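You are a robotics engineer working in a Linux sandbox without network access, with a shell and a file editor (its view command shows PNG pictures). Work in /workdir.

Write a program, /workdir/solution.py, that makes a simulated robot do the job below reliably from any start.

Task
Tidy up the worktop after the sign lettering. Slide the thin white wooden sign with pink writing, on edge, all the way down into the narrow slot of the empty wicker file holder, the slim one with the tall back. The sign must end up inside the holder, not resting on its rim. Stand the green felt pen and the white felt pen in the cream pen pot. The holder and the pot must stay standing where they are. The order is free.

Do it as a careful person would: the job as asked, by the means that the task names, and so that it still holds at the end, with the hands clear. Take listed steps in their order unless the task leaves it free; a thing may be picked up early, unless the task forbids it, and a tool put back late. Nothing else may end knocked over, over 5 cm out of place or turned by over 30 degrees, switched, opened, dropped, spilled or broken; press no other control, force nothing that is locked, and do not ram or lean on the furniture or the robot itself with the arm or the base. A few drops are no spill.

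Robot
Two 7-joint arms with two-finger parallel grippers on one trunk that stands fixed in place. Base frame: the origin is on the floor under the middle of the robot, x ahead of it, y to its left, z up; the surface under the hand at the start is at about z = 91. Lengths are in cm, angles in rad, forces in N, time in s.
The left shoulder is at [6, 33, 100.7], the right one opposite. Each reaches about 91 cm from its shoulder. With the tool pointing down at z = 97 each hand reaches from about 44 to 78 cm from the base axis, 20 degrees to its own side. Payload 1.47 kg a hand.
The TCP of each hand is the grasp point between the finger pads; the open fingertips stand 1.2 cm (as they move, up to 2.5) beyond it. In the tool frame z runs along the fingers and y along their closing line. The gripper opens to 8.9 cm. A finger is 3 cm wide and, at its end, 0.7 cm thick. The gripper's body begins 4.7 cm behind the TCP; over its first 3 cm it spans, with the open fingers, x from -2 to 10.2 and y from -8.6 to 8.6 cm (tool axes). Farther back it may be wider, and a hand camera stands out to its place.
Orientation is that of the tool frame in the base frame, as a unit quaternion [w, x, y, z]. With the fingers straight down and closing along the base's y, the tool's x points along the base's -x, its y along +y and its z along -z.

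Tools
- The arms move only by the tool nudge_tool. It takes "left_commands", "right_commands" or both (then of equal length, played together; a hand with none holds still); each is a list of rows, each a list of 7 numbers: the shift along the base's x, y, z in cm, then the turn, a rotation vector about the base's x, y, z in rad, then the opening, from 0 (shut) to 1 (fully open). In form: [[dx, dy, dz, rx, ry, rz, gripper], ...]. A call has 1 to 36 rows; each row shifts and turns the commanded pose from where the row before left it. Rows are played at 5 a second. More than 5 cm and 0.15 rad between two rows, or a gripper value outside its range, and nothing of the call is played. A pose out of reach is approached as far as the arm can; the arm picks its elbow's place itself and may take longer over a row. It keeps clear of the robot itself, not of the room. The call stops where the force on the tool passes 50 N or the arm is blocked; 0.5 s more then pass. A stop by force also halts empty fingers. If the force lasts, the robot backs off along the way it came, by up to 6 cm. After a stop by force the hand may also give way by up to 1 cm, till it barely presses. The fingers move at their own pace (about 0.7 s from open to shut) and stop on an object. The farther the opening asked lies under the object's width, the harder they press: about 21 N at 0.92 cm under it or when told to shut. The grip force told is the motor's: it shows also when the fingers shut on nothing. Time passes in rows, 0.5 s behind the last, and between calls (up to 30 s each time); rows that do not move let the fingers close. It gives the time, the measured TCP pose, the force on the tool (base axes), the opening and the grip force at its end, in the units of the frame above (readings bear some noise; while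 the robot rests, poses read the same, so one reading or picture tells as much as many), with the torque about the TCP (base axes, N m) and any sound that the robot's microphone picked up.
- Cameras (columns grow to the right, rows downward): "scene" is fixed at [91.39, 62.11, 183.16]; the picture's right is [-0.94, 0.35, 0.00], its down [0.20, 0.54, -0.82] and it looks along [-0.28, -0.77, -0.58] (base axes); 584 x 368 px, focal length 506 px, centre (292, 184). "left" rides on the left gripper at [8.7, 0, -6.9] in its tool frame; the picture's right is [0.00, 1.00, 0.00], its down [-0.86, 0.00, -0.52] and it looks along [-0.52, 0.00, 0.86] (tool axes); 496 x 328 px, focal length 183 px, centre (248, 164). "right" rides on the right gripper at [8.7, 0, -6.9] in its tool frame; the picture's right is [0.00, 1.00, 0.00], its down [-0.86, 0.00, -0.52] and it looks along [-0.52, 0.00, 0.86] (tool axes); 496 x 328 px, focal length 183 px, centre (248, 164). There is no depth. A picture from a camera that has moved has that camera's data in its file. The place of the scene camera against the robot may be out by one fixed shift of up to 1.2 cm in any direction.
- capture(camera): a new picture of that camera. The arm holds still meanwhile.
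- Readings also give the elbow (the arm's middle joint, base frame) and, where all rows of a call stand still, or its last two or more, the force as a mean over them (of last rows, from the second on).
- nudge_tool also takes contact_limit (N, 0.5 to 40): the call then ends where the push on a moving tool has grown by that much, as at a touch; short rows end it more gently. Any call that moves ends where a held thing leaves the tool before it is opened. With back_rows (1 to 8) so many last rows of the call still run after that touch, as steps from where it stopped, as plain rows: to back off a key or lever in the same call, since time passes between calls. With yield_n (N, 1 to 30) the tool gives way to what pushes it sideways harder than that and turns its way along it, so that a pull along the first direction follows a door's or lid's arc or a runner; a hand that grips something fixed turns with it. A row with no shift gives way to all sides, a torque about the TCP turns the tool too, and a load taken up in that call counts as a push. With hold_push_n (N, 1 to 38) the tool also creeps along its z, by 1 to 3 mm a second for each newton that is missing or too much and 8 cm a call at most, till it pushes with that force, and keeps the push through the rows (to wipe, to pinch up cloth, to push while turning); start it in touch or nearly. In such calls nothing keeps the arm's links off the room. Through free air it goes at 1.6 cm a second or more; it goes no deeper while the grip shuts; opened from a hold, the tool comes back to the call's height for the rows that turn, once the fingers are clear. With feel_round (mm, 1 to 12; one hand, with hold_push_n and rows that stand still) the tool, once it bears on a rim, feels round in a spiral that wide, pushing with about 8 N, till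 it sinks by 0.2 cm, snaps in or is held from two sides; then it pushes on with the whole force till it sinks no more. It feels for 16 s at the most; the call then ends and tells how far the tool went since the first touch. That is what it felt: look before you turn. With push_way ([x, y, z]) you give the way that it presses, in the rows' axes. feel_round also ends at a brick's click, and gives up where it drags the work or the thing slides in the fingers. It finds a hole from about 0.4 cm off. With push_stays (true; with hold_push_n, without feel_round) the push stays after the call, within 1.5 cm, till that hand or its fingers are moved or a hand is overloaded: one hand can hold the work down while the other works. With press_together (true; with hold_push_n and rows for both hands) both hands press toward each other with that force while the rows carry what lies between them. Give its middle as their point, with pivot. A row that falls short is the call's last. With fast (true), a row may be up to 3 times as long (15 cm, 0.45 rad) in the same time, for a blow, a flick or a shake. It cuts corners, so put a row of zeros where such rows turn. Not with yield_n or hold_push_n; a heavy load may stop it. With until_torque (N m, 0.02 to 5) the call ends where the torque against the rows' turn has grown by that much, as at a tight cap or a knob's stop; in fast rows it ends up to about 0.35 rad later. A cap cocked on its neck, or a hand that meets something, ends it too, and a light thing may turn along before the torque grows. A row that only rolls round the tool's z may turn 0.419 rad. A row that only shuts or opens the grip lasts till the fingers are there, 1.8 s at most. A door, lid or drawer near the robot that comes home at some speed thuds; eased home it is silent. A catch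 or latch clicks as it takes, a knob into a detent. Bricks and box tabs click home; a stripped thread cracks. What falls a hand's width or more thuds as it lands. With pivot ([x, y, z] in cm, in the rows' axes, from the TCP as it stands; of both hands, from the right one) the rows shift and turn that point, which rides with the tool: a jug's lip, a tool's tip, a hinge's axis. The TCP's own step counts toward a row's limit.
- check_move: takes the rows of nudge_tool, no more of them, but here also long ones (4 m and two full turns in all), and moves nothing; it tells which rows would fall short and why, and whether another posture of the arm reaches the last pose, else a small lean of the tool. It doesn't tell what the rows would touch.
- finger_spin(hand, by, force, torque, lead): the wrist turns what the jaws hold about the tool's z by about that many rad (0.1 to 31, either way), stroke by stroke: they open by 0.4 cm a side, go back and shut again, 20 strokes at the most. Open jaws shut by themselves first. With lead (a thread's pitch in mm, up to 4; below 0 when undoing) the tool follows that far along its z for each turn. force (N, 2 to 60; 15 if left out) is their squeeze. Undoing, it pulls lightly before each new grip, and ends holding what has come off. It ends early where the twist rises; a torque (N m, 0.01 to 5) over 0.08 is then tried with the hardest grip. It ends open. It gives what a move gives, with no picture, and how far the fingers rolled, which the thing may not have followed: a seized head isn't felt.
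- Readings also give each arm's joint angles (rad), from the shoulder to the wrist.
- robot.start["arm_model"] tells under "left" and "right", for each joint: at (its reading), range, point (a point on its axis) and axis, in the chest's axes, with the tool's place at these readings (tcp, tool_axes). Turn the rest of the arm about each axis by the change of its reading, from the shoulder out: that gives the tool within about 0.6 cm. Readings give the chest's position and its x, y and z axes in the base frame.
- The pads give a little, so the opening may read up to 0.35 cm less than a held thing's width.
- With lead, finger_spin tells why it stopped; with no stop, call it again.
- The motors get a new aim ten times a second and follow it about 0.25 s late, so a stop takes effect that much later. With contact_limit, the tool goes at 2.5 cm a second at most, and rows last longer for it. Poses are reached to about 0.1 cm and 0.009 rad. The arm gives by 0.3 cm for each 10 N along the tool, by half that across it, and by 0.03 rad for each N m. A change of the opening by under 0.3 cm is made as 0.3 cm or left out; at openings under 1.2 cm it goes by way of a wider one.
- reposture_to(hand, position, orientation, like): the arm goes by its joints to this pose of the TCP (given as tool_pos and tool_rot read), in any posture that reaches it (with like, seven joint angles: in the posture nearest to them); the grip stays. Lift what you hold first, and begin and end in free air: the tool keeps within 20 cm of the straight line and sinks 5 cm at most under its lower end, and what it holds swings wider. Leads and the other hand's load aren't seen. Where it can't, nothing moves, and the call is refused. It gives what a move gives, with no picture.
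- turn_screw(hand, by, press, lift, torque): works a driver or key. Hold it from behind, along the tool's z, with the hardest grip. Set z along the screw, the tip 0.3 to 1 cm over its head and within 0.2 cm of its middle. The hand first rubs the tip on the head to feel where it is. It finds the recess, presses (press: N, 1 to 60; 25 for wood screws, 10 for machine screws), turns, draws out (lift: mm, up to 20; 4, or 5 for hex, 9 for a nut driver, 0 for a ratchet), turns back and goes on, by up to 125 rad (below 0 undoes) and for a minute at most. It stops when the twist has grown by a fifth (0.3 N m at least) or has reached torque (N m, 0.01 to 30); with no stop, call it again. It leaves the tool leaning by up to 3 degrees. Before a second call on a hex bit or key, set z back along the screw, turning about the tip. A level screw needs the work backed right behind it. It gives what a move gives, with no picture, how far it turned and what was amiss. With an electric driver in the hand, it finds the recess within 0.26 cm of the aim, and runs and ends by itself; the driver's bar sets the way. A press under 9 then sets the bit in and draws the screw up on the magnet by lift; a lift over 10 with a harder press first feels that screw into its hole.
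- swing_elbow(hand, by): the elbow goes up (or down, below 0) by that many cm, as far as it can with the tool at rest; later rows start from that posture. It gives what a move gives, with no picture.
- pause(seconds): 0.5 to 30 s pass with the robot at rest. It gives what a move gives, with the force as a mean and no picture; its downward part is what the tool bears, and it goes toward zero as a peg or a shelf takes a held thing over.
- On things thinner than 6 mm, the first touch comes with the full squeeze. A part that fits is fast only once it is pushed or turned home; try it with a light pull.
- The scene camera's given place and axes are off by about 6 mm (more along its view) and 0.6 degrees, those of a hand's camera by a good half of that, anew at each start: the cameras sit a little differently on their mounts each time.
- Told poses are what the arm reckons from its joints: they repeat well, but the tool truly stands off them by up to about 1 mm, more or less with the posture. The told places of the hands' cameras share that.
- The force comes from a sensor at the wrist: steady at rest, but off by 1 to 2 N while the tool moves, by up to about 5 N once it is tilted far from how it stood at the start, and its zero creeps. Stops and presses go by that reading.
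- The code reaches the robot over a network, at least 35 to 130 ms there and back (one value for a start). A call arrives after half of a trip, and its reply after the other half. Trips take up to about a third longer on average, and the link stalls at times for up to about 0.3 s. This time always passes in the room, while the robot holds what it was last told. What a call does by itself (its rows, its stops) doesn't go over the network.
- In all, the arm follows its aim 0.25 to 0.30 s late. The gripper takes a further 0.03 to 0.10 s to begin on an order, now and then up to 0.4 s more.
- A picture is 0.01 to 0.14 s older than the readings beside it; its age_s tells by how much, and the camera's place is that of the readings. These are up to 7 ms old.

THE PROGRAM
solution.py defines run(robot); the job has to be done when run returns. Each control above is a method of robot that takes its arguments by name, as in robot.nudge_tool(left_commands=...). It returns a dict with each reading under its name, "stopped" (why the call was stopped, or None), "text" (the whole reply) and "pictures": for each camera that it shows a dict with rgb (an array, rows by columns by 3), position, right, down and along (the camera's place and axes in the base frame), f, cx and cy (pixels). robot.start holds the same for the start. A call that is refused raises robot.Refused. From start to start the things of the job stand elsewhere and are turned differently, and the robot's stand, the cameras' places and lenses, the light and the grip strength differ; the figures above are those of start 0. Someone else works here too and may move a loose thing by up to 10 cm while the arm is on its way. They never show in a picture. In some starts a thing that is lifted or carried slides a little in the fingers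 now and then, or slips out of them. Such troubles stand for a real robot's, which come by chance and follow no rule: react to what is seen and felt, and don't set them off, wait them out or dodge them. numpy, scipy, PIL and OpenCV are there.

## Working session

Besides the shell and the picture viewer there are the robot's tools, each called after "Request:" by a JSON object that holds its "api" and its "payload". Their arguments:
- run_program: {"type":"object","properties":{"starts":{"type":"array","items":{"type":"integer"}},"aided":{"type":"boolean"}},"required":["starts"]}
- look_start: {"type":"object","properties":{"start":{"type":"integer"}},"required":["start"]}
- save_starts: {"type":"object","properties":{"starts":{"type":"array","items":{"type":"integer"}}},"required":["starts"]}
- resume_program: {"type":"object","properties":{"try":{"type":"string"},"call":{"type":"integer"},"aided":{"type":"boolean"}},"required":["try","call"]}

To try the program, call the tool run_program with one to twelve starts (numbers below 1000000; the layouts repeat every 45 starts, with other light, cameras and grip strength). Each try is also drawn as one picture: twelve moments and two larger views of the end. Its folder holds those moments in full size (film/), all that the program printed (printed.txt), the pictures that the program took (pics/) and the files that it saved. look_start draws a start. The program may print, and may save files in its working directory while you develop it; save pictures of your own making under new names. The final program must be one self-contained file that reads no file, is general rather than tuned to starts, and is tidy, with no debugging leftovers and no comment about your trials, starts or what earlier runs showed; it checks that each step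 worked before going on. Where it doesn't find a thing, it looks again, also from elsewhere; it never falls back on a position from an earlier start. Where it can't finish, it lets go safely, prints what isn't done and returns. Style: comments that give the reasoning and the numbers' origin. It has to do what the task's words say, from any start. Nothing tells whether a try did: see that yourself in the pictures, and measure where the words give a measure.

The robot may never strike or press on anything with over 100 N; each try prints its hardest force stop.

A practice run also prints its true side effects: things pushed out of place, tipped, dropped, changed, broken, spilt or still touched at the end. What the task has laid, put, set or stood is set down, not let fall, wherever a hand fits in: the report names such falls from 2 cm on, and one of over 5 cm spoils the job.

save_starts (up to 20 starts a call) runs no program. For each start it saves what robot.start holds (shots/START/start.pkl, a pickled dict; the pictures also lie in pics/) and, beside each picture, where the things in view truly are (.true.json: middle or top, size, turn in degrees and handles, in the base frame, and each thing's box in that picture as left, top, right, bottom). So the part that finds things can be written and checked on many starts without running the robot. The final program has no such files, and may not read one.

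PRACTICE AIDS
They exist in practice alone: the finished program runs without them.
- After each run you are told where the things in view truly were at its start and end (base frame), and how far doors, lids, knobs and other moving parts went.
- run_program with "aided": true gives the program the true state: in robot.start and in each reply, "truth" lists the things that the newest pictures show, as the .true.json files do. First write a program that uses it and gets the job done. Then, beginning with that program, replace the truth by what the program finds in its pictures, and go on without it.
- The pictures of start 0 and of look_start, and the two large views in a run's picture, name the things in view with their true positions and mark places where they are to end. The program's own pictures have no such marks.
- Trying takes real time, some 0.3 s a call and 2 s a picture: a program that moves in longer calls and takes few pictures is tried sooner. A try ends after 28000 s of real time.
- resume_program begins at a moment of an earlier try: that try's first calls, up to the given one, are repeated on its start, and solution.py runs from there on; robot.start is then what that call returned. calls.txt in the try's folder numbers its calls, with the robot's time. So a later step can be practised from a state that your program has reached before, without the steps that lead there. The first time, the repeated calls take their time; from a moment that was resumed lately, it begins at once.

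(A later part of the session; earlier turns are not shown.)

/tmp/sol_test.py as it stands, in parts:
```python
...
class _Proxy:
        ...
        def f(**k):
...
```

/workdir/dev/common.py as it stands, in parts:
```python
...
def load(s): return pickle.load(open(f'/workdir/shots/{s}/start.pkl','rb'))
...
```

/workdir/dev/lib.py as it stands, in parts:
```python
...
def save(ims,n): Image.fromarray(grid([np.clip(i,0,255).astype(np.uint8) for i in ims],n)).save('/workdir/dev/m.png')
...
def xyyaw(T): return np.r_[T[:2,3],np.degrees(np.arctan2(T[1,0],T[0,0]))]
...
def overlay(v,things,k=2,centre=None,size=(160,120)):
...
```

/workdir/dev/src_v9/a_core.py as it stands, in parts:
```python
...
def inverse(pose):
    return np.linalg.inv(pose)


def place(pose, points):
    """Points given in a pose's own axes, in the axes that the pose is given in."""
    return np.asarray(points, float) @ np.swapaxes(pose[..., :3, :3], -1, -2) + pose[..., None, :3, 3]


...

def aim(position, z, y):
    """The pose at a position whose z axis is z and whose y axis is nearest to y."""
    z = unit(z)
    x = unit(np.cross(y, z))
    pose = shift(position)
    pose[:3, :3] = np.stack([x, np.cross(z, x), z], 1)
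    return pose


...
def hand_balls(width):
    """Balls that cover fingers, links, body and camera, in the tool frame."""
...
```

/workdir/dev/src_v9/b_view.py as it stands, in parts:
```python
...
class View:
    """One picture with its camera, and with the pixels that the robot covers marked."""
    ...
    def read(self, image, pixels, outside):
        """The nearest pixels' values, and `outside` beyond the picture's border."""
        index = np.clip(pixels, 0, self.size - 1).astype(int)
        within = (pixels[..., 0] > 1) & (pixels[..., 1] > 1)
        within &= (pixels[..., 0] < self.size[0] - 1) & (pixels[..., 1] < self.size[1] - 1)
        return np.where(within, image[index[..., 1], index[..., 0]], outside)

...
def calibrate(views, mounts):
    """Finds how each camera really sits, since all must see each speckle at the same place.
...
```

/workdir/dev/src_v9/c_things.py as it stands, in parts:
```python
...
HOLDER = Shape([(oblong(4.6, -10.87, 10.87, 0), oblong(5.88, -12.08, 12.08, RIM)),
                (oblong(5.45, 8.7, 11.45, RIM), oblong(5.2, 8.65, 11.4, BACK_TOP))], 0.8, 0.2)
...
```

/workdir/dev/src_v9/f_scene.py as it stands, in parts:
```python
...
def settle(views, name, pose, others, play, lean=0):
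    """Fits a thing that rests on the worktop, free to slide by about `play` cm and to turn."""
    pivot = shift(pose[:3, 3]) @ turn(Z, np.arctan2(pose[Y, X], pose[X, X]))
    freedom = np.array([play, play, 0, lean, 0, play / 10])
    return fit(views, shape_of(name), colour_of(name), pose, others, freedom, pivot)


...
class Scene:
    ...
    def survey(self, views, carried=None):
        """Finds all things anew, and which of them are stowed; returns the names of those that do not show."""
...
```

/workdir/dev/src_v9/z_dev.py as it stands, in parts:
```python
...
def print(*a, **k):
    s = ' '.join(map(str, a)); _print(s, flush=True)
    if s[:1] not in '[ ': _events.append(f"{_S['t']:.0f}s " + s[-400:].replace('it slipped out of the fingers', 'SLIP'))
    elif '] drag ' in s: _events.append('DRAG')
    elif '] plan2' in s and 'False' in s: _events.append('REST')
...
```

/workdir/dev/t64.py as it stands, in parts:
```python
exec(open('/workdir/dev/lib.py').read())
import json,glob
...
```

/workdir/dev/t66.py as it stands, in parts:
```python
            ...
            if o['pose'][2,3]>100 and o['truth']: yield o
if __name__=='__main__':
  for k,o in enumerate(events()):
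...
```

View /workdir/dev/ends046.png

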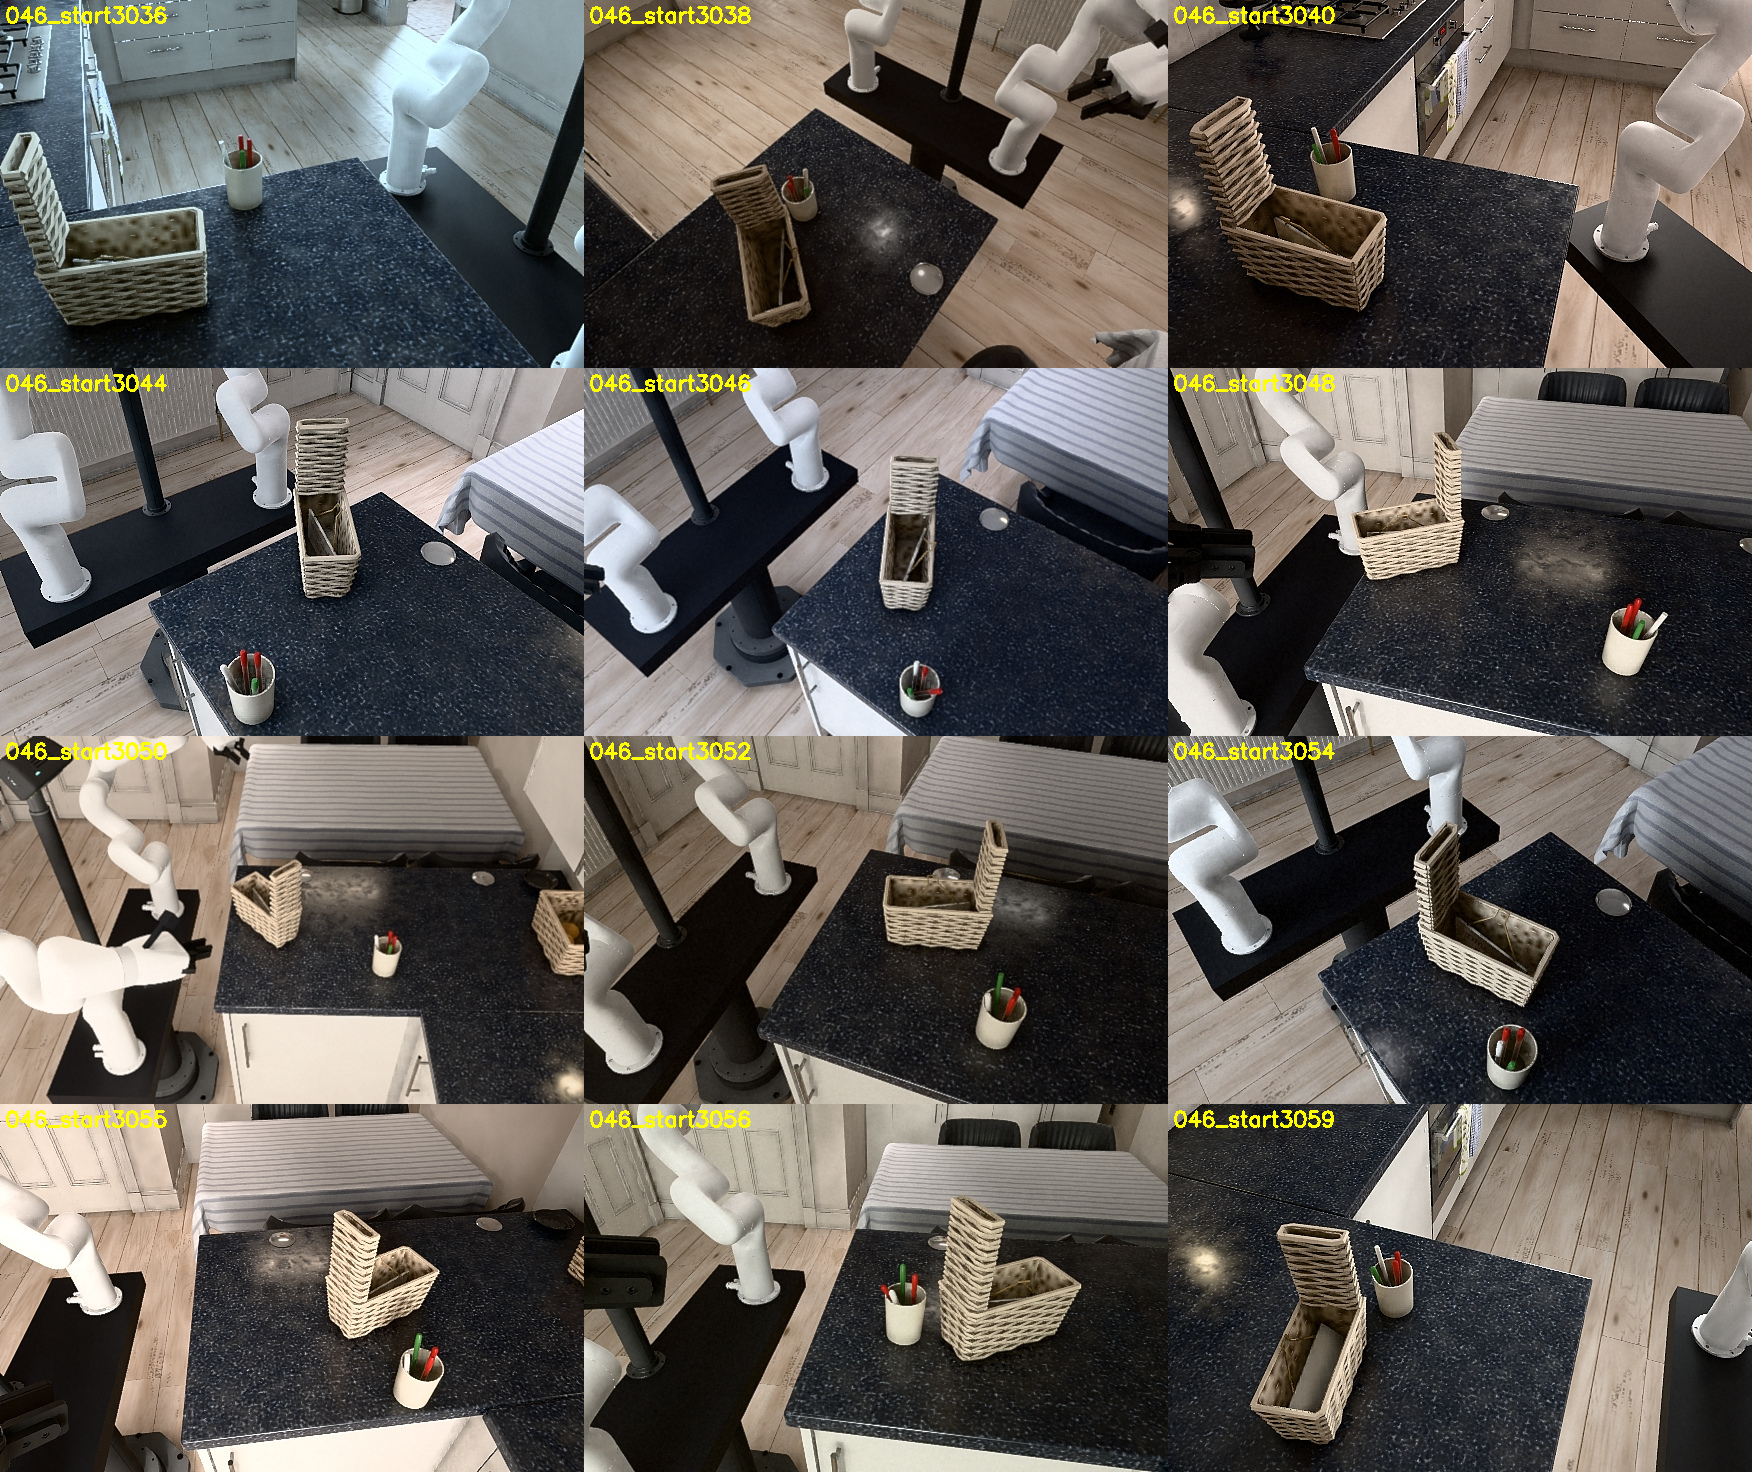

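View /workdir/runs/046_start3050/film.png

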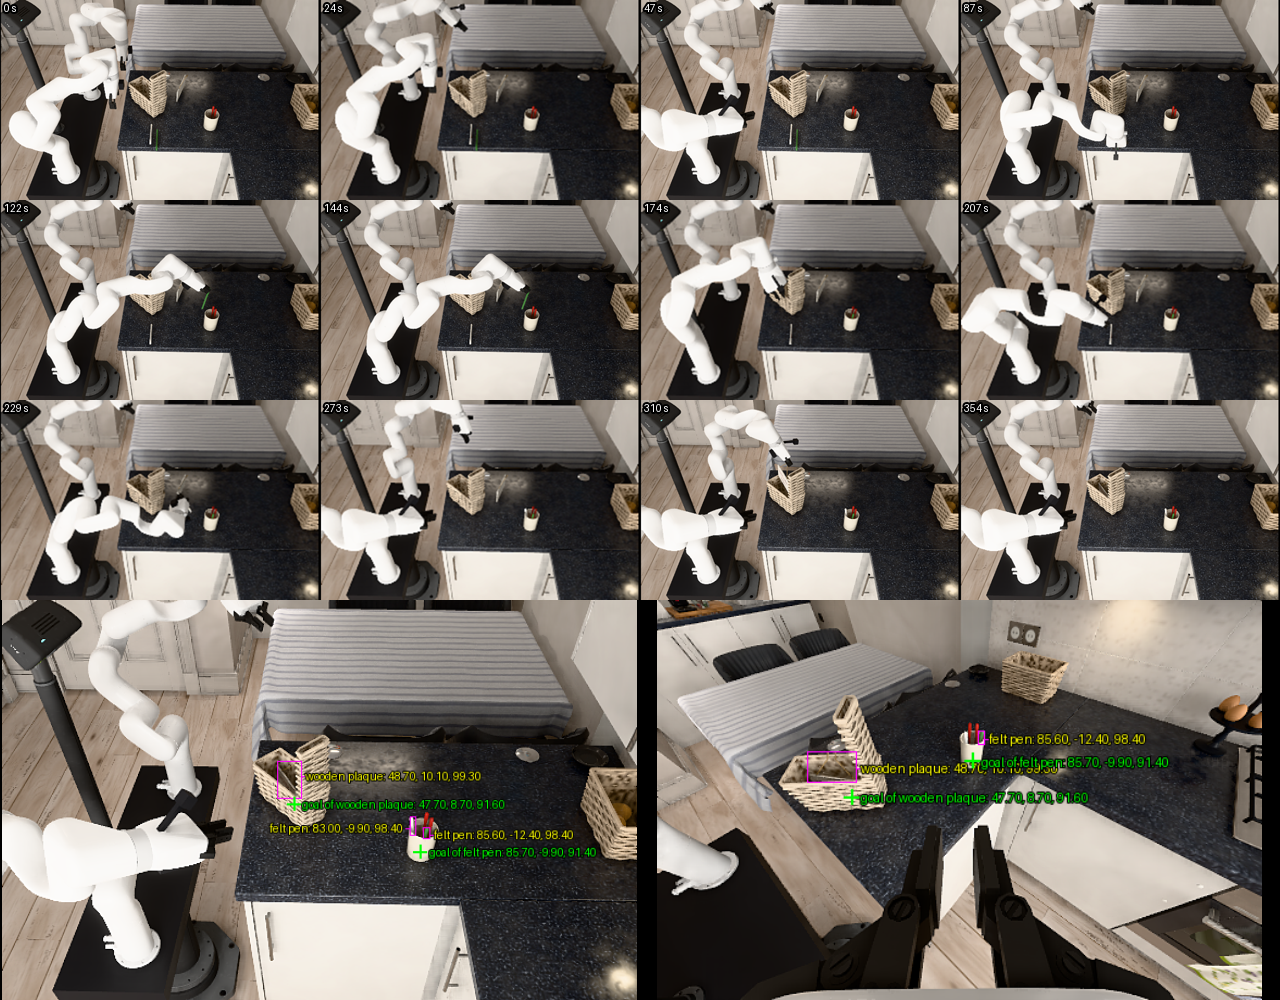

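View /workdir/runs/046_start3046/film.png

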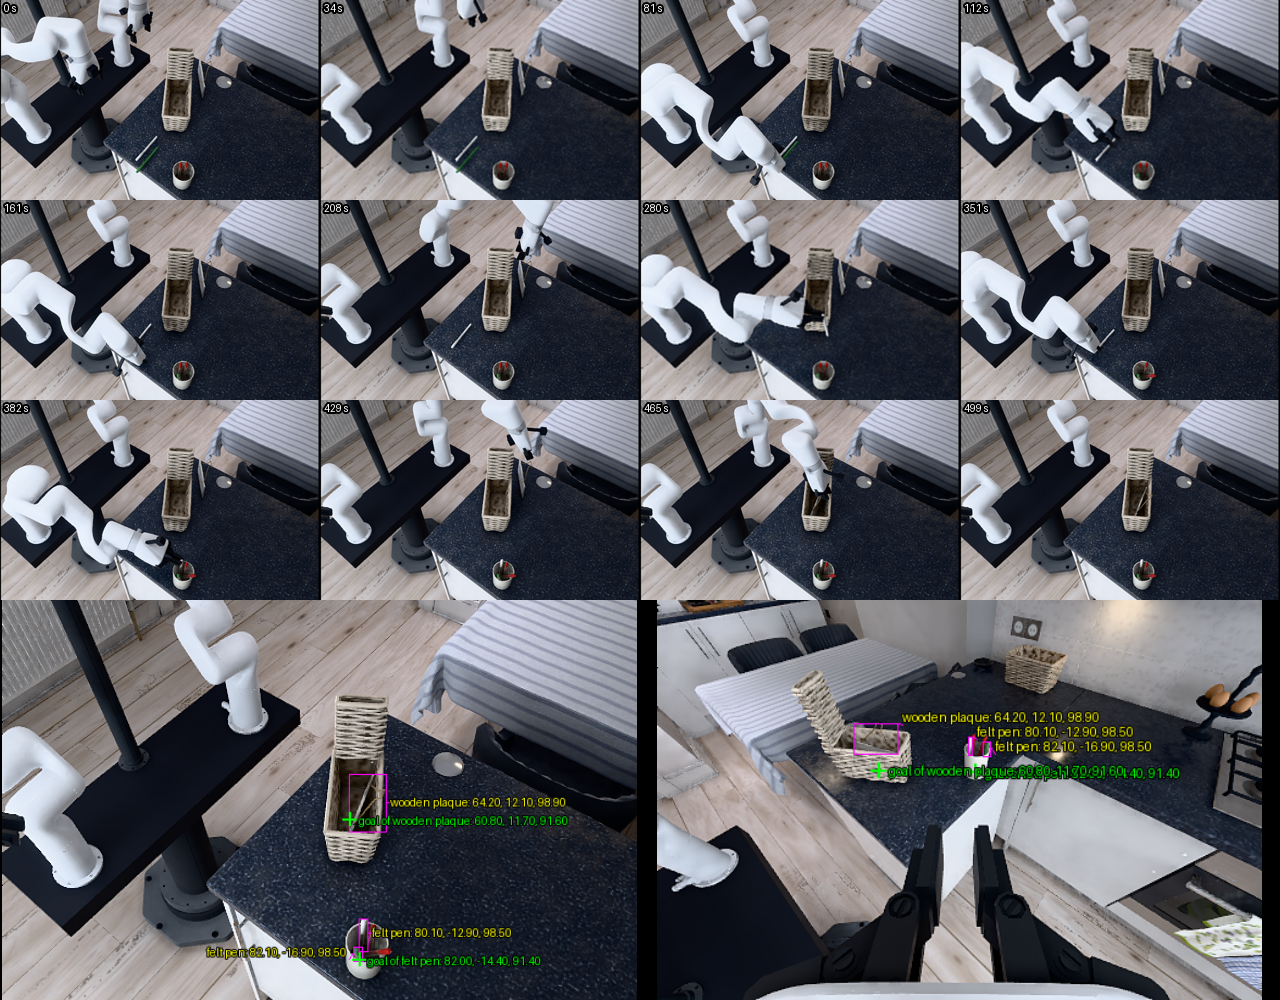

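```bash
cd /workdir; cat > dev/t70.py <<'E'
exec(open('/workdir/dev/lib.py').read())
import json
d=sys.argv[1]+'/pics/'
M={n:np.zeros(6) for n in ('scene','left','right')}
def tool_of(j):
    cam=aim(np.array(j['position'],float),np.array(j['along']),np.array(j['down']))
    return cam@inverse(aim(np.array([8.7,0,-6.9]),np.array([-0.52,0,0.86]),np.array([-0.86,0,-0.52])))
def V(n,w=0):
    j=json.load(open(d+n+'.json')); j['rgb']=np.array(Image.open(d+n+'.png').convert('RGB'))
    name=n.split('_')[1]
    if name=='scene': balls=(np.array([[0,0,-100.]]),np.array([1.]))
    else:
        b=hand_balls(w); balls=(place(tool_of(j),b[:,:3]),b[:,3])
    v=View(name,j,M,balls); v.j=j; v.n=n; return v
names=sorted(f[len(d):-4] for f in glob.glob(d+'*.png'))
first=[V(n) for n in names[3:10]]; calibrate(first,M)
S=Scene(); S.survey(first); H=S.poses['holder']; print('first',xyyaw(H))
if __name__=='__main__':
  ims=[]
  for n in names:
    v=V(n)
    if v.name=='left' or v.name=='scene':
        p,s=settle([v],'holder',H,[],2); p,s=settle([v],'holder',p,[],2); print(n,xyyaw(p).round(1),round(s,2),end=' | ')
    if v.name=='scene': 
        im=overlay(v,[(HOLDER,H)],2,tuple(H[:3,3]+(0,0,18)),(150,130)); cv2.putText(im,n,(3,16),0,0.6,(255,255,0),2); ims.append(im)
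  while len(ims)%6: ims.append(ims[0]*0)
  save(ims,6)
E
python dev/t70.py runs/046_start3050 | fold -w 220
```

```text
first [  49.01    6.81 -138.27]
000_left [  48.7    6.3 -137.7] 0.72 | 000_scene [  48.8    6.9 -139.3] 0.85 | 016_left [  49.     6.9 -138.4] 0.8 | 020_left [  47.4    8.3 -135.6] 0.83 | 025_left [  49.3    6.5 -138.4] 0.69 | 048_scene [  48.8    6.9 
-139.3] 0.85 | 057_scene [  48.7    6.8 -140.7] 0.6 | 058_left [  49.3    6.5 -138.4] 0.74 | 062_scene [  48.7    6.8 -140.3] 0.73 | 063_left [  49.3    6.5 -138.3] 0.78 | 067_scene [  48.7    6.8 -141. ] 0.59 | 068_left
 [  49.3    6.5 -138.5] 0.76 | 086_scene [  47.5    8.9 -137.4] 0.55 | 087_left [  48.     8.5 -136.4] 0.68 | 097_left [  50.1    6.2 -138.8] 0.58 | 102_left [  47.6    8.8 -135.7] 0.78 | 106_left [  48.     8.6 -136.5] 
0.69 | 107_scene [  47.5    8.9 -137.3] 0.55 | 108_scene [  47.5    8.9 -137.3] 0.55 | 109_left [  48.     8.5 -136.4] 0.71 | 115_scene [  47.6    8.9 -136.7] 0.55 | 116_left [  48.     8.5 -136.3] 0.71 | 122_scene [  47
.7    8.9 -136.7] 0.38 | 123_left [  48.     8.5 -136.4] 0.71 | 146_left [  47.6    8.9 -136.6] 0.78 | 150_left [  47.7    8.8 -136.1] 0.78 | 155_left [  48.     8.5 -136.4] 0.7 | 156_scene [  47.6    8.9 -137.4] 0.79 | 
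161_scene [  47.5    8.8 -137.4] 0.48 | 162_left [  48.     8.5 -136.6] 0.73 | 166_scene [  47.6    8.8 -138.3] 0.57 | 167_left [  48.     8.5 -136.5] 0.75 | 171_scene [  47.5    8.8 -137.8] 0.5 | 172_left [  48.     8.5
 -136.3] 0.72 | 191_scene [  47.6    8.9 -138. ] 0.62 | 192_left [  48.     8.5 -136.3] 0.71 | 197_scene [  47.6    8.9 -137.4] 0.79 | 198_left [  48.     8.6 -136.4] 0.69 | 222_left [  50.     6.3 -138.7] 0.61 | 227_lef
t [  47.7    8.7 -135.7] 0.8 | 231_left [  48.     8.5 -136.6] 0.71 | 232_scene [  47.6    8.9 -137.4] 0.8 | 236_scene [  47.6    8.9 -137.4] 0.79 | 237_left [  47.5    8.  -137.3] 0.74 | 241_scene [  47.6    8.9 -137.3]
 0.79 | 242_left [  47.1    7.7 -136.9] 0.66 | 246_scene [  47.6    8.9 -137.4] 0.79 | 247_left [  47.5    8.  -137.4] 0.78 | 258_scene [  47.6    8.9 -137.7] 0.74 | 259_left [  50.1    6.2 -139.4] 0.5 | 264_scene [  47.
6    8.9 -137.6] 0.71 | 265_left [  49.5    7.2 -137. ] 0.69 | 272_left [  49.8    6.6 -138.2] 0.55 | 276_left [  47.5    8.5 -133.9] 0.71 | 281_left [  48.     8.5 -136.6] 0.67 | 296_scene [  47.6    8.9 -137.4] 0.8 | 
```

View /workdir/dev/m.png

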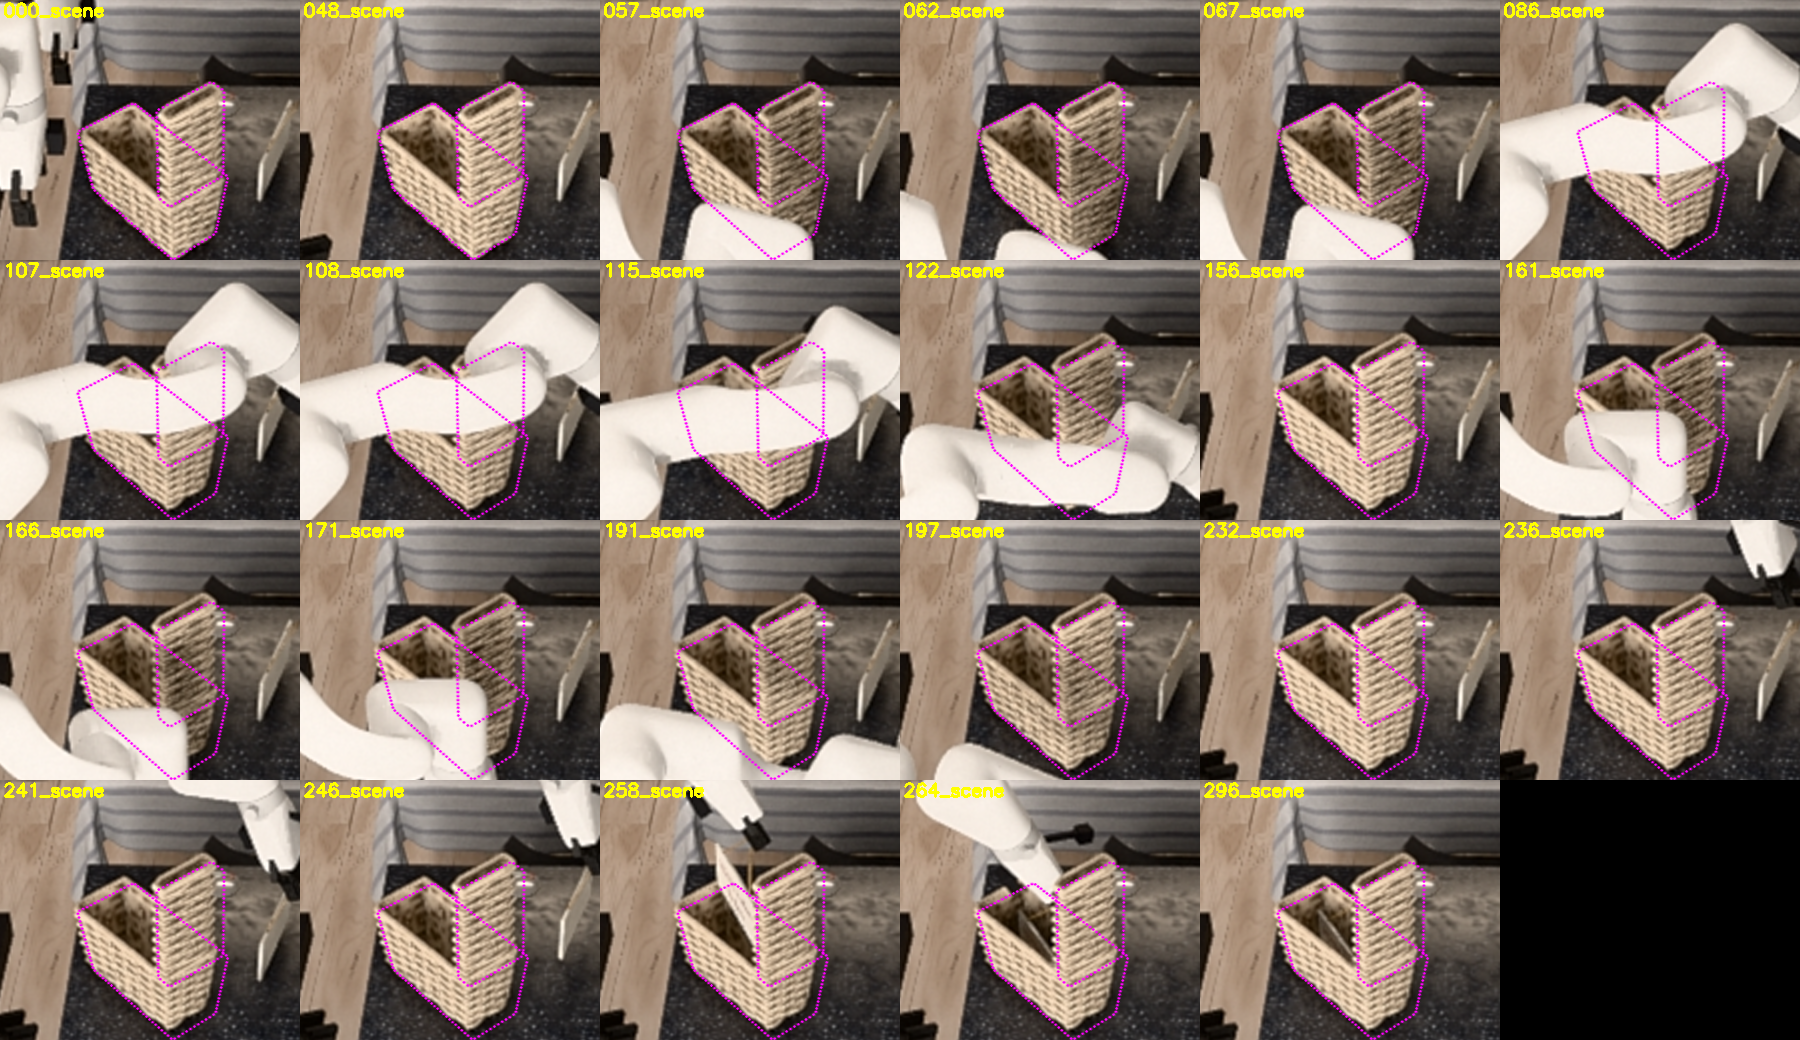

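```bash
cd /workdir; sed -n 55,90p runs/046_start3050/calls.txt | tr '\n' ';'; echo; cat dev/src/a_core.py | sed -n 85,266p
```

```text
55 88.7 s nudge_tool;56 90.7 s nudge_tool;57 90.8 s capture;58 90.9 s capture;59 91.0 s capture;60 109.5 s reposture_to;61 110.3 s reposture_to;62 111.2 s reposture_to;63 112.3 s reposture_to;64 113.2 s reposture_to;65 114.2 s reposture_to;66 115.2 s reposture_to;67 116.2 s reposture_to;68 117.2 s reposture_to;69 118.2 s reposture_to;70 119.2 s reposture_to;71 120.2 s reposture_to;72 121.1 s reposture_to;73 122.1 s reposture_to;74 122.1 s capture;75 122.2 s capture;76 122.3 s capture;77 124.7 s pause;78 124.8 s capture;79 126.3 s reposture_to;80 127.8 s reposture_to;81 129.3 s reposture_to;82 130.8 s reposture_to;83 132.3 s reposture_to;84 132.4 s capture;85 133.7 s reposture_to;86 135.1 s reposture_to;87 136.4 s reposture_to;88 136.5 s capture;89 137.9 s reposture_to;90 139.3 s reposture_to;
    """The pose at a position whose z axis is z and whose y axis is nearest to y."""
    z = unit(z)
    x = unit(np.cross(y, z))
    pose = shift(position)
    pose[:3, :3] = np.stack([x, np.cross(z, x), z], 1)
    return pose


def box(pose, low, high):
    """An obstacle: the matrix that takes base points to its middle, and its half sizes."""
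    low, high = np.array(low, float), np.array(high, float)
    return inverse(pose @ shift((low + high) / 2)), (high - low) / 2


def box_gap(obstacle, points):
    """Distance of points from a box, below zero inside it."""
    to_box, half = obstacle
    out = np.abs(points @ to_box[:3, :3].T + to_box[:3, 3]) - half
    beyond = np.maximum(out, 0)
    deepest = np.maximum(np.maximum(out[..., X], out[..., Y]), out[..., Z])
    return np.sqrt(np.einsum("...i,...i", beyond, beyond)) + np.minimum(deepest, 0)


# ---------------------------------------------------------------- the arms
# Link lengths as in robot.start["arm_model"]; the left arm counts its odd joints backward.
SHOULDER = {"left": np.array([6.0, 33.0, 100.7]), "right": np.array([6.0, -33.0, 100.7])}
SENSE = {"left": np.array([-1.0, 1, -1, 1, -1, 1, -1]), "right": np.ones(7)}
UPPER, FORE, WRIST = np.array([5.25, 0, 29.3]), np.array([-7.75, 0, 34.25]), np.array([-7.6, 0, 24.7])
NONE = np.zeros(3)
CHAIN = ((NONE, Z), (NONE, Y), (NONE, Z), (UPPER, Y), (FORE, Z), (NONE, Y), (WRIST, Z))
# Joint ranges used here. They end short of the stops, of the straight elbow (0.4)
# and of the bends at which the hand would meet its own arm.
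Q_LOW = np.array([-2.9, -1.9, -2.9, 0.58, -2.9, -1.45, -2.85])
Q_HIGH = np.array([2.9, 1.9, 2.9, 2.75, 2.9, 2.6, 2.85])
FULL_OPEN = 8.88

# Balls (x, y, z, radius) that cover the links, keyed by the joint whose frame they ride in.
# They are sized on pictures of the robot and err on the large side.
LINK_BALLS = {
    2: np.array([(0, 0, 9, 10.5), (0, 0, 16, 9), (1.5, 0, 23, 8)]),
    3: np.array([(0, 0, 0, 9.5), (-5, 0, 5, 8.5), (-7.75, 0, 12, 6), (-7.75, 0, 17, 6),
                 (-7.75, 0, 22, 6.5), (-7.75, 0, 28, 7)]),
    5: np.array([(0, 0, 0, 7.3), (-3.5, 0, 1, 6.3), (-7.6, 0, -0.5, 5.3), (-7.6, 0, 4, 5)]),
}
# The same links and the hand as boxes, for the arm that stands still.
LINK_BOXES = {2: ((-9, -11, -8), (12, 11, 36)), 3: ((-14, -9, -7), (6, 9, 40)),
              5: ((-13, -8, -7), (6, 8, 10)), 6: ((-11.5, -8.7, -16), (6, 8.7, 2.5))}
MAST = box(np.eye(4), (-15, -5, 70), (-5, 5, 200))  # the post between the shoulders


def joint_frames(hand, q):
    q = np.asarray(q, float) * SENSE[hand]
    frames, pose = [], shift(SHOULDER[hand])
    for i, (offset, axis) in enumerate(CHAIN):
        pose = pose @ shift(offset) @ turn(axis, q[..., i])
        frames.append(pose)
    return frames


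def tool_at(hand, q):
    return joint_frames(hand, q)[6] @ turn(Z, np.pi)


def postures(hand, pose, count=58):
    """All joint angles that reach a tool pose, easiest first, for `count` angles of the last joint.

    That angle fixes the wrist, the wrist's distance fixes the elbow's bend, and the
    remaining joints follow with two choices each at wrist and shoulder.
    """
    q7 = np.linspace(Q_LOW[6], Q_HIGH[6], count)
    wrist = pose @ turn(Z, np.pi - q7) @ shift(-WRIST)
    home = place(inverse(wrist), [SHOULDER[hand]])[:, 0]
    a, b = np.linalg.norm(UPPER), np.linalg.norm(FORE)
    cosine = ((home ** 2).sum(1) - a * a - b * b) / (2 * a * b)
    q4 = np.arccos(np.clip(cosine, -1, 1)) + np.arccos(UPPER @ FORE / (a * b))
    back = -FORE - place(turn(Y, -q4), [UPPER])[:, 0]
    ratio = back[:, Z] / np.hypot(home[:, X], home[:, Z])
    solved = (np.abs(cosine) < 1) & (np.abs(ratio) < 1)
    found = [np.zeros((0, 7))]
    for bend in (1, -1) if solved.any() else ():
        q6 = bend * np.arccos(np.clip(ratio, -1, 1)) - np.arctan2(home[:, X], home[:, Z])
        bent = place(turn(Y, q6), home[:, None])[:, 0]
        q5 = np.arctan2(back[:, Y], back[:, X]) - np.arctan2(bent[:, Y], bent[:, X])
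        upper = wrist @ turn(Y, -q6) @ turn(Z, -q5) @ turn(Y, -q4)
        for lean in (1, -1):
            q1 = np.arctan2(lean * upper[:, 1, 2], lean * upper[:, 0, 2])
            q2 = lean * np.arccos(np.clip(upper[:, 2, 2], -1, 1))
            q3 = np.arctan2(lean * upper[:, 2, 1], -lean * upper[:, 2, 0])
            q = np.stack([q1, q2, q3, q4, q5, q6, q7], 1)
            q = ((q + np.pi) % (2 * np.pi) - np.pi) * SENSE[hand]
            found.append(q[solved & in_range(q)])
    found = np.concatenate(found)
    return found[np.argsort(strain(found))]


def stretch(hand, tools):
    """The least distance from shoulder to wrist with which tool poses can be reached."""
    home = place(inverse(tools), [SHOULDER[hand]])[..., 0, :]
    return np.hypot(np.hypot(home[..., X], home[..., Y]) + WRIST[X], home[..., Z] + WRIST[Z])


def in_range(q):
    return ((q >= Q_LOW) & (q <= Q_HIGH)).all(-1)


def strain(q):
    """How awkward a posture is: near the ends of the ranges, stretched, or twisted."""
    near_end = np.maximum(0.5 - np.minimum(q - Q_LOW, Q_HIGH - q), 0)
    straight_wrist = np.maximum(0.3 - np.abs(q[..., 5]), 0)
    twisted = q ** 2 @ np.array([0.25, 0.05, 0.3, 0, 0.1, 0, 0.05])
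    return 10 * (near_end ** 2).sum(-1) + 8 * straight_wrist ** 2 + twisted


def follow(hand, q, goal, steps):
    """The postures passed on a straight move to a pose, and whether it gets there.

    The controller takes the smallest joint change for each step, and so does this.
    """
    path = [q]
    for left in list(range(steps, 0, -1)) + [1]:
        frames = joint_frames(hand, q)
        tool = frames[6] @ turn(Z, np.pi)
        error = np.concatenate(difference(tool, goal), -1) / left
        axes = np.stack([f[..., :3, axis] for f, (_, axis) in zip(frames, CHAIN)], -2) * SENSE[hand][:, None]
        levers = tool[..., None, :3, 3] - np.stack([f[..., :3, 3] for f in frames], -2)
        effect = np.concatenate([np.cross(axes, levers), axes], -1)
        square = np.swapaxes(effect, -1, -2) @ effect + 1e-4 * np.eye(6)
        q = q + np.clip((effect @ np.linalg.solve(square, error[..., None]))[..., 0], -0.4, 0.4)
        path.append(q)
    path = np.stack(path, -2)
    distance, angle = apart(tool_at(hand, q), goal)
    return path, (distance < 0.1) & (angle < 0.01) & in_range(path[..., 1:, :]).all(-1)


def fingertip(width):
    """How far the fingertips stand beyond the TCP: they swing on 5.5 cm links."""
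    return np.sqrt(5.5 ** 2 - (width / 2 - 0.9) ** 2) - 3.0


def hand_balls(width):
    """Balls that cover fingers, links, body and camera, in the tool frame."""
    tip = fingertip(width)
    balls = [(0, 0, -16, 4.8), (9.2, 0, -7.7, 2.5), (6, 0, -10.5, 1.4), (-4.2, 0, -9.3, 2.9)]
    for side in (1, -1):
        balls += [(0, side * 2.4, -6, 3), (0, side * 2, -9.5, 3.6), (0, side * 1.7, -12.5, 4),
                  (0, side * (4.2 + 0.3 * width), tip - 7.3, 1.9), (0, side * (width / 2 + 1.8), tip - 5.9, 1.6)]
        # A finger is 0.7 cm thick for its last 1.8 cm, and 1.3 cm up to its link.
        for xs, out, back, radius in (((-1.05, 0, 1.05), 0.33, (0.5, 1.4), 0.5), ((-0.8, 0.8), 0.62, (2.4, 3.5), 0.75),
                                      ((-0.7, 0.7), 1.0, (4.7,), 0.95)):
            balls += [(x, side * (width / 2 + out), tip - z, radius) for x in xs for z in back]
    return np.array(balls)


def arm_balls(hand, q, on_tool):
    """Centres and radii of all balls of an arm; `on_tool` are those that ride with the tool."""
    frames = joint_frames(hand, q)
    parts = [(frames[i], balls) for i, balls in LINK_BALLS.items()]
    parts.append((frames[6] @ turn(Z, np.pi), on_tool))
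    return (np.concatenate([place(frame, balls[:, :3]) for frame, balls in parts], -2),
            np.concatenate([balls[:, 3] for _, balls in parts]))


def arm_boxes(hand, q):
    frames = joint_frames(hand, q)
    return [box(frames[i], *corners) for i, corners in LINK_BOXES.items()]


def clearance(hand, q, on_tool, obstacles):
    """Least gap between an arm and the obstacles, the mast and its own foot.

    Fingers have to come very near the worktop, so there each ball only has to
    stay off by a share of its size; one that does not makes the gap negative.
    """
    centres, radii = arm_balls(hand, q, on_tool)
    height = centres[..., Z] - 1.15 * radii - TOP
    gap = np.where(height < 0, height, np.inf)
    gap[..., 0] = np.inf  # the shoulder is behind the worktop's edge
    for obstacle in obstacles + [MAST]:
        gap = np.minimum(gap, box_gap(obstacle, centres) - radii)
    foot = box(shift(SHOULDER[hand]), (-10, -12, -30), (10, 12, 10))
    outer = slice(len(LINK_BALLS[2]) + len(LINK_BALLS[3]), None)
    return np.minimum(gap.min(-1), (box_gap(foot, centres[..., outer, :]) - radii[outer]).min(-1))
```

```bash
cd /workdir; sed -n 140,310p dev/src/d_plan.py
```

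```text
def pot_places(pot, standing):
    """Where a pen may stand in the pot: the places that leave most room to the pens in it.

    Best it leans straight outward on the rim with its foot near the middle. The farther
    out the foot is, the sooner the pen rolls along the rim and knocks the others over.
    """
    found, axis = [], np.array([(0, 0, z) for z in range(15)])
    # How far out the pen is at the floor and at the rim, and the cost. It touches the rim at 3.25 cm.
    slants = ((0.7, 3.05, 0), (1.2, 3.05, 0), (0, 3.05, 0.2), (-1.5, 3.05, 1), (1.6, 3.05, 1.6), (2.4, 2.4, 3))
    for bearing, (foot, mouth, cost) in itertools.product(np.radians(np.arange(0, 360, 15)), slants):
        low = np.array([foot, 0, POT_FLOOR + 0.05])
        pose = shift(pot[:3, 3]) @ turn(Z, bearing) @ aim(low, (mouth, 0, POT_HEIGHT) - low, (0, 1, 0))
        for pen in standing:
            swept = place(inverse(pen), place(pose, axis)[:, None] + axis)
            cost += crowded(PEN.gap(swept).min() - PEN_RADIUS, pen[Z, Z] > 0.998)
        found.append((cost, pose @ shift((0, 0, PEN_HALF))))
    rolls = turn(Z, np.radians(np.arange(0, 360, 12)))
    return [Place(low, raised(low, 2 * PEN_HALF + 1.2), cost)
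            for cost, pose in sorted(found, key=lambda result: result[0])[:60] for low in pose @ rolls]


def thing_boxes(shape, pose):
    if shape is HOLDER:
        return [box(pose, (-5.9, -12.1, 0), (-4.7, 12.1, RIM)), box(pose, (4.7, -12.1, 0), (5.9, 12.1, RIM)),
                box(pose, (-5.9, -12.1, 0), (5.9, -10.9, RIM)), box(pose, (-5.7, 8.4, 0), (5.7, 11.8, BACK_TOP))]
    if shape is POT:  # four bars that make an octagon
        return [box(pose @ turn(Z, k * np.pi / 4), (-POT_RADIUS, -1.7, 0), (POT_RADIUS, 1.7, POT_HEIGHT))
                for k in range(4)]
    if shape is SIGN:
        return [box(pose, (-BOARD[X], -BOARD[Y], 0), BOARD), box(pose, (-5, 0, BOARD[Z]), (5, 3.4, 15.3))]
    return [box(pose, (-PEN_RADIUS, -PEN_RADIUS, -PEN_HALF), (PEN_RADIUS, PEN_RADIUS, PEN_HALF))]


def thing_balls(shape, pose):
    """A carried thing as balls."""
    if shape is SIGN:
        points = [(x, 0, z) for x in np.linspace(-8.3, 8.3, 7) for z in (0.7, 4.2, 7.8)] + [(-4, 1, 11), (4, 1, 11)]
    else:
        points = [(0, 0, z) for z in np.linspace(-6.5, 6.5, 7)]
    return np.c_[place(pose, points), np.ones(len(points))]


def room(poses, balls, obstacles):
    """Least gap between the obstacles and balls that ride with each of the poses."""
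    centres = place(poses, balls[:, :3])
    return np.min([(box_gap(obstacle, centres) - balls[:, 3]).min(-1) for obstacle in obstacles], 0)


def drawn_back(tool):
    """The pose from which the fingers go straight to a grip, and to which they leave it."""
    return raised(tool, 1.5) @ shift((0, 0, -5))


def cramped(gap):
    """The cost of passing things closely."""
    return 0.7 * np.maximum(2 - gap, 0) ** 2 + 8 * np.maximum(0.8 - gap, 0)


def promising(hand, lows, highs, costs, balls, obstacles):
    """Indices of the tool poses in reach where the hand alone has room: the best few from each direction."""
    far = np.maximum(stretch(hand, lows), stretch(hand, highs))
    index = np.flatnonzero(far < np.linalg.norm(UPPER) + np.linalg.norm(FORE))
    if not len(index):
        return []
    gap = room(lows[index], balls, obstacles)
    rank = costs[index] + cramped(gap) + 0.3 * np.maximum(far[index] - 60, 0)
    best = {}
    for i in index[gap > 0.2][np.argsort(rank[gap > 0.2])]:
        best.setdefault(tuple(np.round(lows[i, :3, 1:3] * (1, 4)).ravel()), []).append(i)
    return [i for similar in best.values() for i in similar[:3]]


def visits(hand, hold, places, balls, obstacles):
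    """The ways to have the tool at `hold` on a thing at places, such that it can go straight up, and straight back."""
    lows, highs, costs = map(np.array, zip(*places))
    lows, highs = lows @ hold, highs @ hold
    index, chosen = [], []
    for i in promising(hand, lows, highs, costs, balls, obstacles):
        q = postures(hand, lows[i])
        if len(q):
            q = q[clearance(hand, q, balls, obstacles) > 0.2]
        for _ in range(5):  # the easiest postures that differ clearly
            if len(q):
                index.append(i)
                chosen.append(q[0])
                q = q[np.abs(q - q[0]).max(1) > 0.45]
    if not index:
        return []
    up, can_rise = follow(hand, np.array(chosen), highs[index], 4)
    out, can_leave = follow(hand, np.array(chosen), drawn_back(lows[index]), 2)
    paths = np.concatenate([up, out], 1)
    gap = clearance(hand, paths, balls, obstacles).min(1)
    cost = costs[index] + strain(paths).max(1) + cramped(gap)
    return [Visit(places[index[k]], cost[k], up[k, -1], out[k, -1])
            for k in np.flatnonzero(can_rise & can_leave & (gap > 0.2))]


def leaving_room(places, takes, obstacles):
    """Places in the pot, each with the rough cost added of the best one that it leaves to a second pen and its hand."""
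    lows, _, costs = map(np.array, zip(*places))
    tools = np.array([lows @ grip.pose for _, grip in takes])
    far = np.array([stretch(hand, lows @ grip.pose) for hand, grip in takes])
    ranks = np.array([costs + grip.cost + min(take.cost for take in takes[hand, grip]) for hand, grip in takes])
    balls = hand_balls(next(iter(takes))[1].loose)
    ranks += 0.1 * np.maximum(far - 59, 0) ** 2 + cramped(room(tools, balls, obstacles))
    _, samples, spots = np.unique(lows[:, :3, 3].round(3), axis=0, return_index=True, return_inverse=True)
    # The best hands for each spot; a spot's places differ only in how the pen is rolled.
    best = [np.argsort(np.where(spots.ravel() == k, ranks, np.inf), None)[:30] for k in range(len(samples))]
    ranks, tools = ranks.ravel()[best], tools.reshape(-1, 4, 4)[best]
    axes = place(lows[samples], [(0, 0, z) for z in range(-7, 8)])
    left = np.array([(ranks + cramped(room(tools, balls, thing_boxes(PEN, first)))
                      + crowded(PEN.gap(place(inverse(first), axes)).min(1, keepdims=True) - PEN_RADIUS, False)).min()
                     for first in lows[samples]])
    return [spot._replace(cost=spot.cost + more) for spot, more in zip(places, left[spots.ravel()] - left.min())]


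def ranked(takes, puts):
    """All moves, easiest first, given the visits for each hand and grip at their two ends."""
    moves = [Move(take.cost + put.cost + grip.cost + 0.15 * np.abs(take.high - put.high).sum(), hand, grip, take, put)
             for hand, grip in takes for take in takes[hand, grip] for put in puts.get((hand, grip), [])]
    return sorted(moves, key=lambda move: move.cost)


def cheapest_way(hand, nodes, balls, obstacles, toll, patience):
    """The way from the first posture to the second through the others, with 3 cm of room or as much as the ends have.

    Stretches are tested only as they come up, for `patience` rounds; None if no way is clear by then.
    `toll` tells what it costs besides to pass each of some tool poses.
    """
    gaps = clearance(hand, nodes, balls, obstacles)
    nodes = np.vstack([nodes[:2], nodes[2:][in_range(nodes[2:]) & (gaps[2:] > min(1.5, gaps[:2].min()))]])
    tools = tool_at(hand, nodes)
    tolls, measures = toll(tools), np.c_[nodes, tools[:, :3, 3] / 15]  # 15 cm take about as long as a radian
    spans = np.linalg.norm(measures[:, None] - measures, axis=-1) + 0.15
    costs, tested = spans * (1 + (tolls[:, None] + tolls) / 2), np.eye(len(nodes), dtype=bool)
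    for _ in range(patience):
        total, before = dijkstra(costs, indices=0, return_predecessors=True)
        if total[1] > 1e5:
            break
        way = [1]
        while way[0]:
            way.insert(0, before[way[0]])
        untested = [(a, b) for a, b in zip(way, way[1:]) if not tested[a, b]]
        if not untested:
            return nodes[way]
        for a, b in untested:
            passed = np.linspace(nodes[a], nodes[b], int(np.linalg.norm(nodes[a] - nodes[b]) / 0.03) + 3)
            needed = np.minimum((gaps[:2] - 0.3 + 3 * np.linalg.norm(passed[:, None] - nodes[:2], axis=-1)).min(1), 3)
            clear = (clearance(hand, passed, balls, obstacles) > needed).all()
            costs[a, b] = costs[b, a] = spans[a, b] * (1 + toll(tool_at(hand, passed)).mean()) if clear else 1e6
            tested[a, b] = tested[b, a] = True
    return None


def route(hand, start, goal, balls, obstacles, toll):
    """Postures that lead from start to goal, out of a wide net; with a toll to pay, out of ever finer ones after it."""
    chance, count = np.random.default_rng(0), 250
    line = start + chance.uniform(-0.2, 1.2, (count, 1)).clip(0, 1) * (goal - start)
    aside = np.c_[chance.normal(0, 8, (count, 2)), chance.uniform(-15, 25, count).clip(0)]
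    shifted = follow(hand, line, shift(aside) @ tool_at(hand, line), 4)[0][:, -1]
    nodes = np.vstack([start, goal, shifted, line + chance.normal(0, 0.45, line.shape)])
    way = cheapest_way(hand, nodes, balls, obstacles, toll, 2000)
    if way is None:
        raise Trouble(f"there is no clear way for the {hand} arm")
    for spread in (0.2, 0.1, 0.05) if toll(tool_at(hand, way)).any() else ():
        at = chance.uniform(0, len(way) - 1, 100)
        line = way[at.astype(int)] + (at % 1)[:, None] * np.diff(way, axis=0)[at.astype(int)]
        near = line + chance.normal(0, spread, line.shape) * chance.uniform(0, 1, (100, 1))
        better = cheapest_way(hand, np.vstack([start, goal, way[1:-1], near]), balls, obstacles, toll, 120)
        way = way if better is None else better
    return way
```

```bash
cd /workdir; cp solution.py dev/solution_v9.py; cat > solution.py <<'E'
def run(robot):
    s = robot.start
    print(s['t'], s['right_joint angles'], s['right_tool_pos'], s['right_contact_force'], s.get('stopped'))
    for c in ('scene', 'left', 'right'):
        r = robot.capture(camera=c)
        if c != 'right':
            print([(t['name'], t.get('centre'), t.get('yaw'), t.get('tilt')) for t in r['truth'] if t['name'] in ('leaflet basket', 'felt pen') and 'centre' in t])
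E
```

```text
(no output)
```

Request:
{"api": "resume_program", "payload": {"try": "046_start3050", "call": 63, "aided": true}}

```text
start 3050: the program ran to its end; ended at 112 s after 3 calls; force stops 0; side effects: pen is still touched; picture: runs/047_start3050/film.png
truly, at the start (base frame, cm): felt pen middle [55.5, -21.0, 91.5], turned 0.0 degrees; band pot top [85.7, -9.9, 91.4], turned 73.0 degrees; felt pen middle [52.0, -17.1, 91.5], turned 0.0 degrees; wooden plaque middle [71.4, 17.6, 98.7], turned -108.0 degrees; leaflet basket top [49.0, 6.7, 91.6], turned -138.0 degrees; leaflet basket middle [49.0, 6.7, 105.8], turned -138.0 degrees
truly, at the end (base frame, cm): felt pen middle [57.6, -9.3, 97.3], turned 16.0 degrees; band pot top [85.7, -9.9, 91.4], turned 73.0 degrees; felt pen middle [52.0, -17.1, 91.5], turned 0.0 degrees; wooden plaque middle [71.4, 17.6, 98.7], turned -108.0 degrees; leaflet basket top [49.0, 6.7, 91.6], turned -138.0 degrees; leaflet basket middle [49.0, 6.7, 105.8], turned -138.0 degrees; pen pot middle [85.7, -9.9, 96.0], turned 73.0 degrees; felt pen middle [86.2, -8.4, 98.5], turned 163.0 degrees; felt pen middle [87.2, -10.4, 98.5], turned 163.0 degrees
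truly, parts that move: peninsula cupboard door turns from 0 (shut) to 88 (open) degrees: 0 at the start, 0 to 0 on the way, 0 at the end
112.3 [0.122, 0.183, 0.161, 1.756, 0.152, 1.084, 1.491] [58.85, -14.92, 100.29] [0.7, -0.3, 0.3] None
[('felt pen', [57.6, -9.3, 97.3], 16.0, 84), ('felt pen', [52.0, -17.1, 91.5], 0.0, 89), ('leaflet basket', [49.0, 6.7, 105.8], -138.0, 0), ('felt pen', [86.2, -8.4, 98.5], 163.0, 0), ('felt pen', [87.2, -10.4, 98.5], 163.0, 0)]
[('felt pen', [57.6, -9.3, 97.3], 16.0, 84), ('felt pen', [52.0, -17.1, 91.5], 0.0, 89), ('leaflet basket', [49.0, 6.7, 105.8], -138.0, 0), ('felt pen', [86.2, -8.4, 98.5], 163.0, 0), ('felt pen', [87.2, -10.4, 98.5], 163.0, 0)]
```

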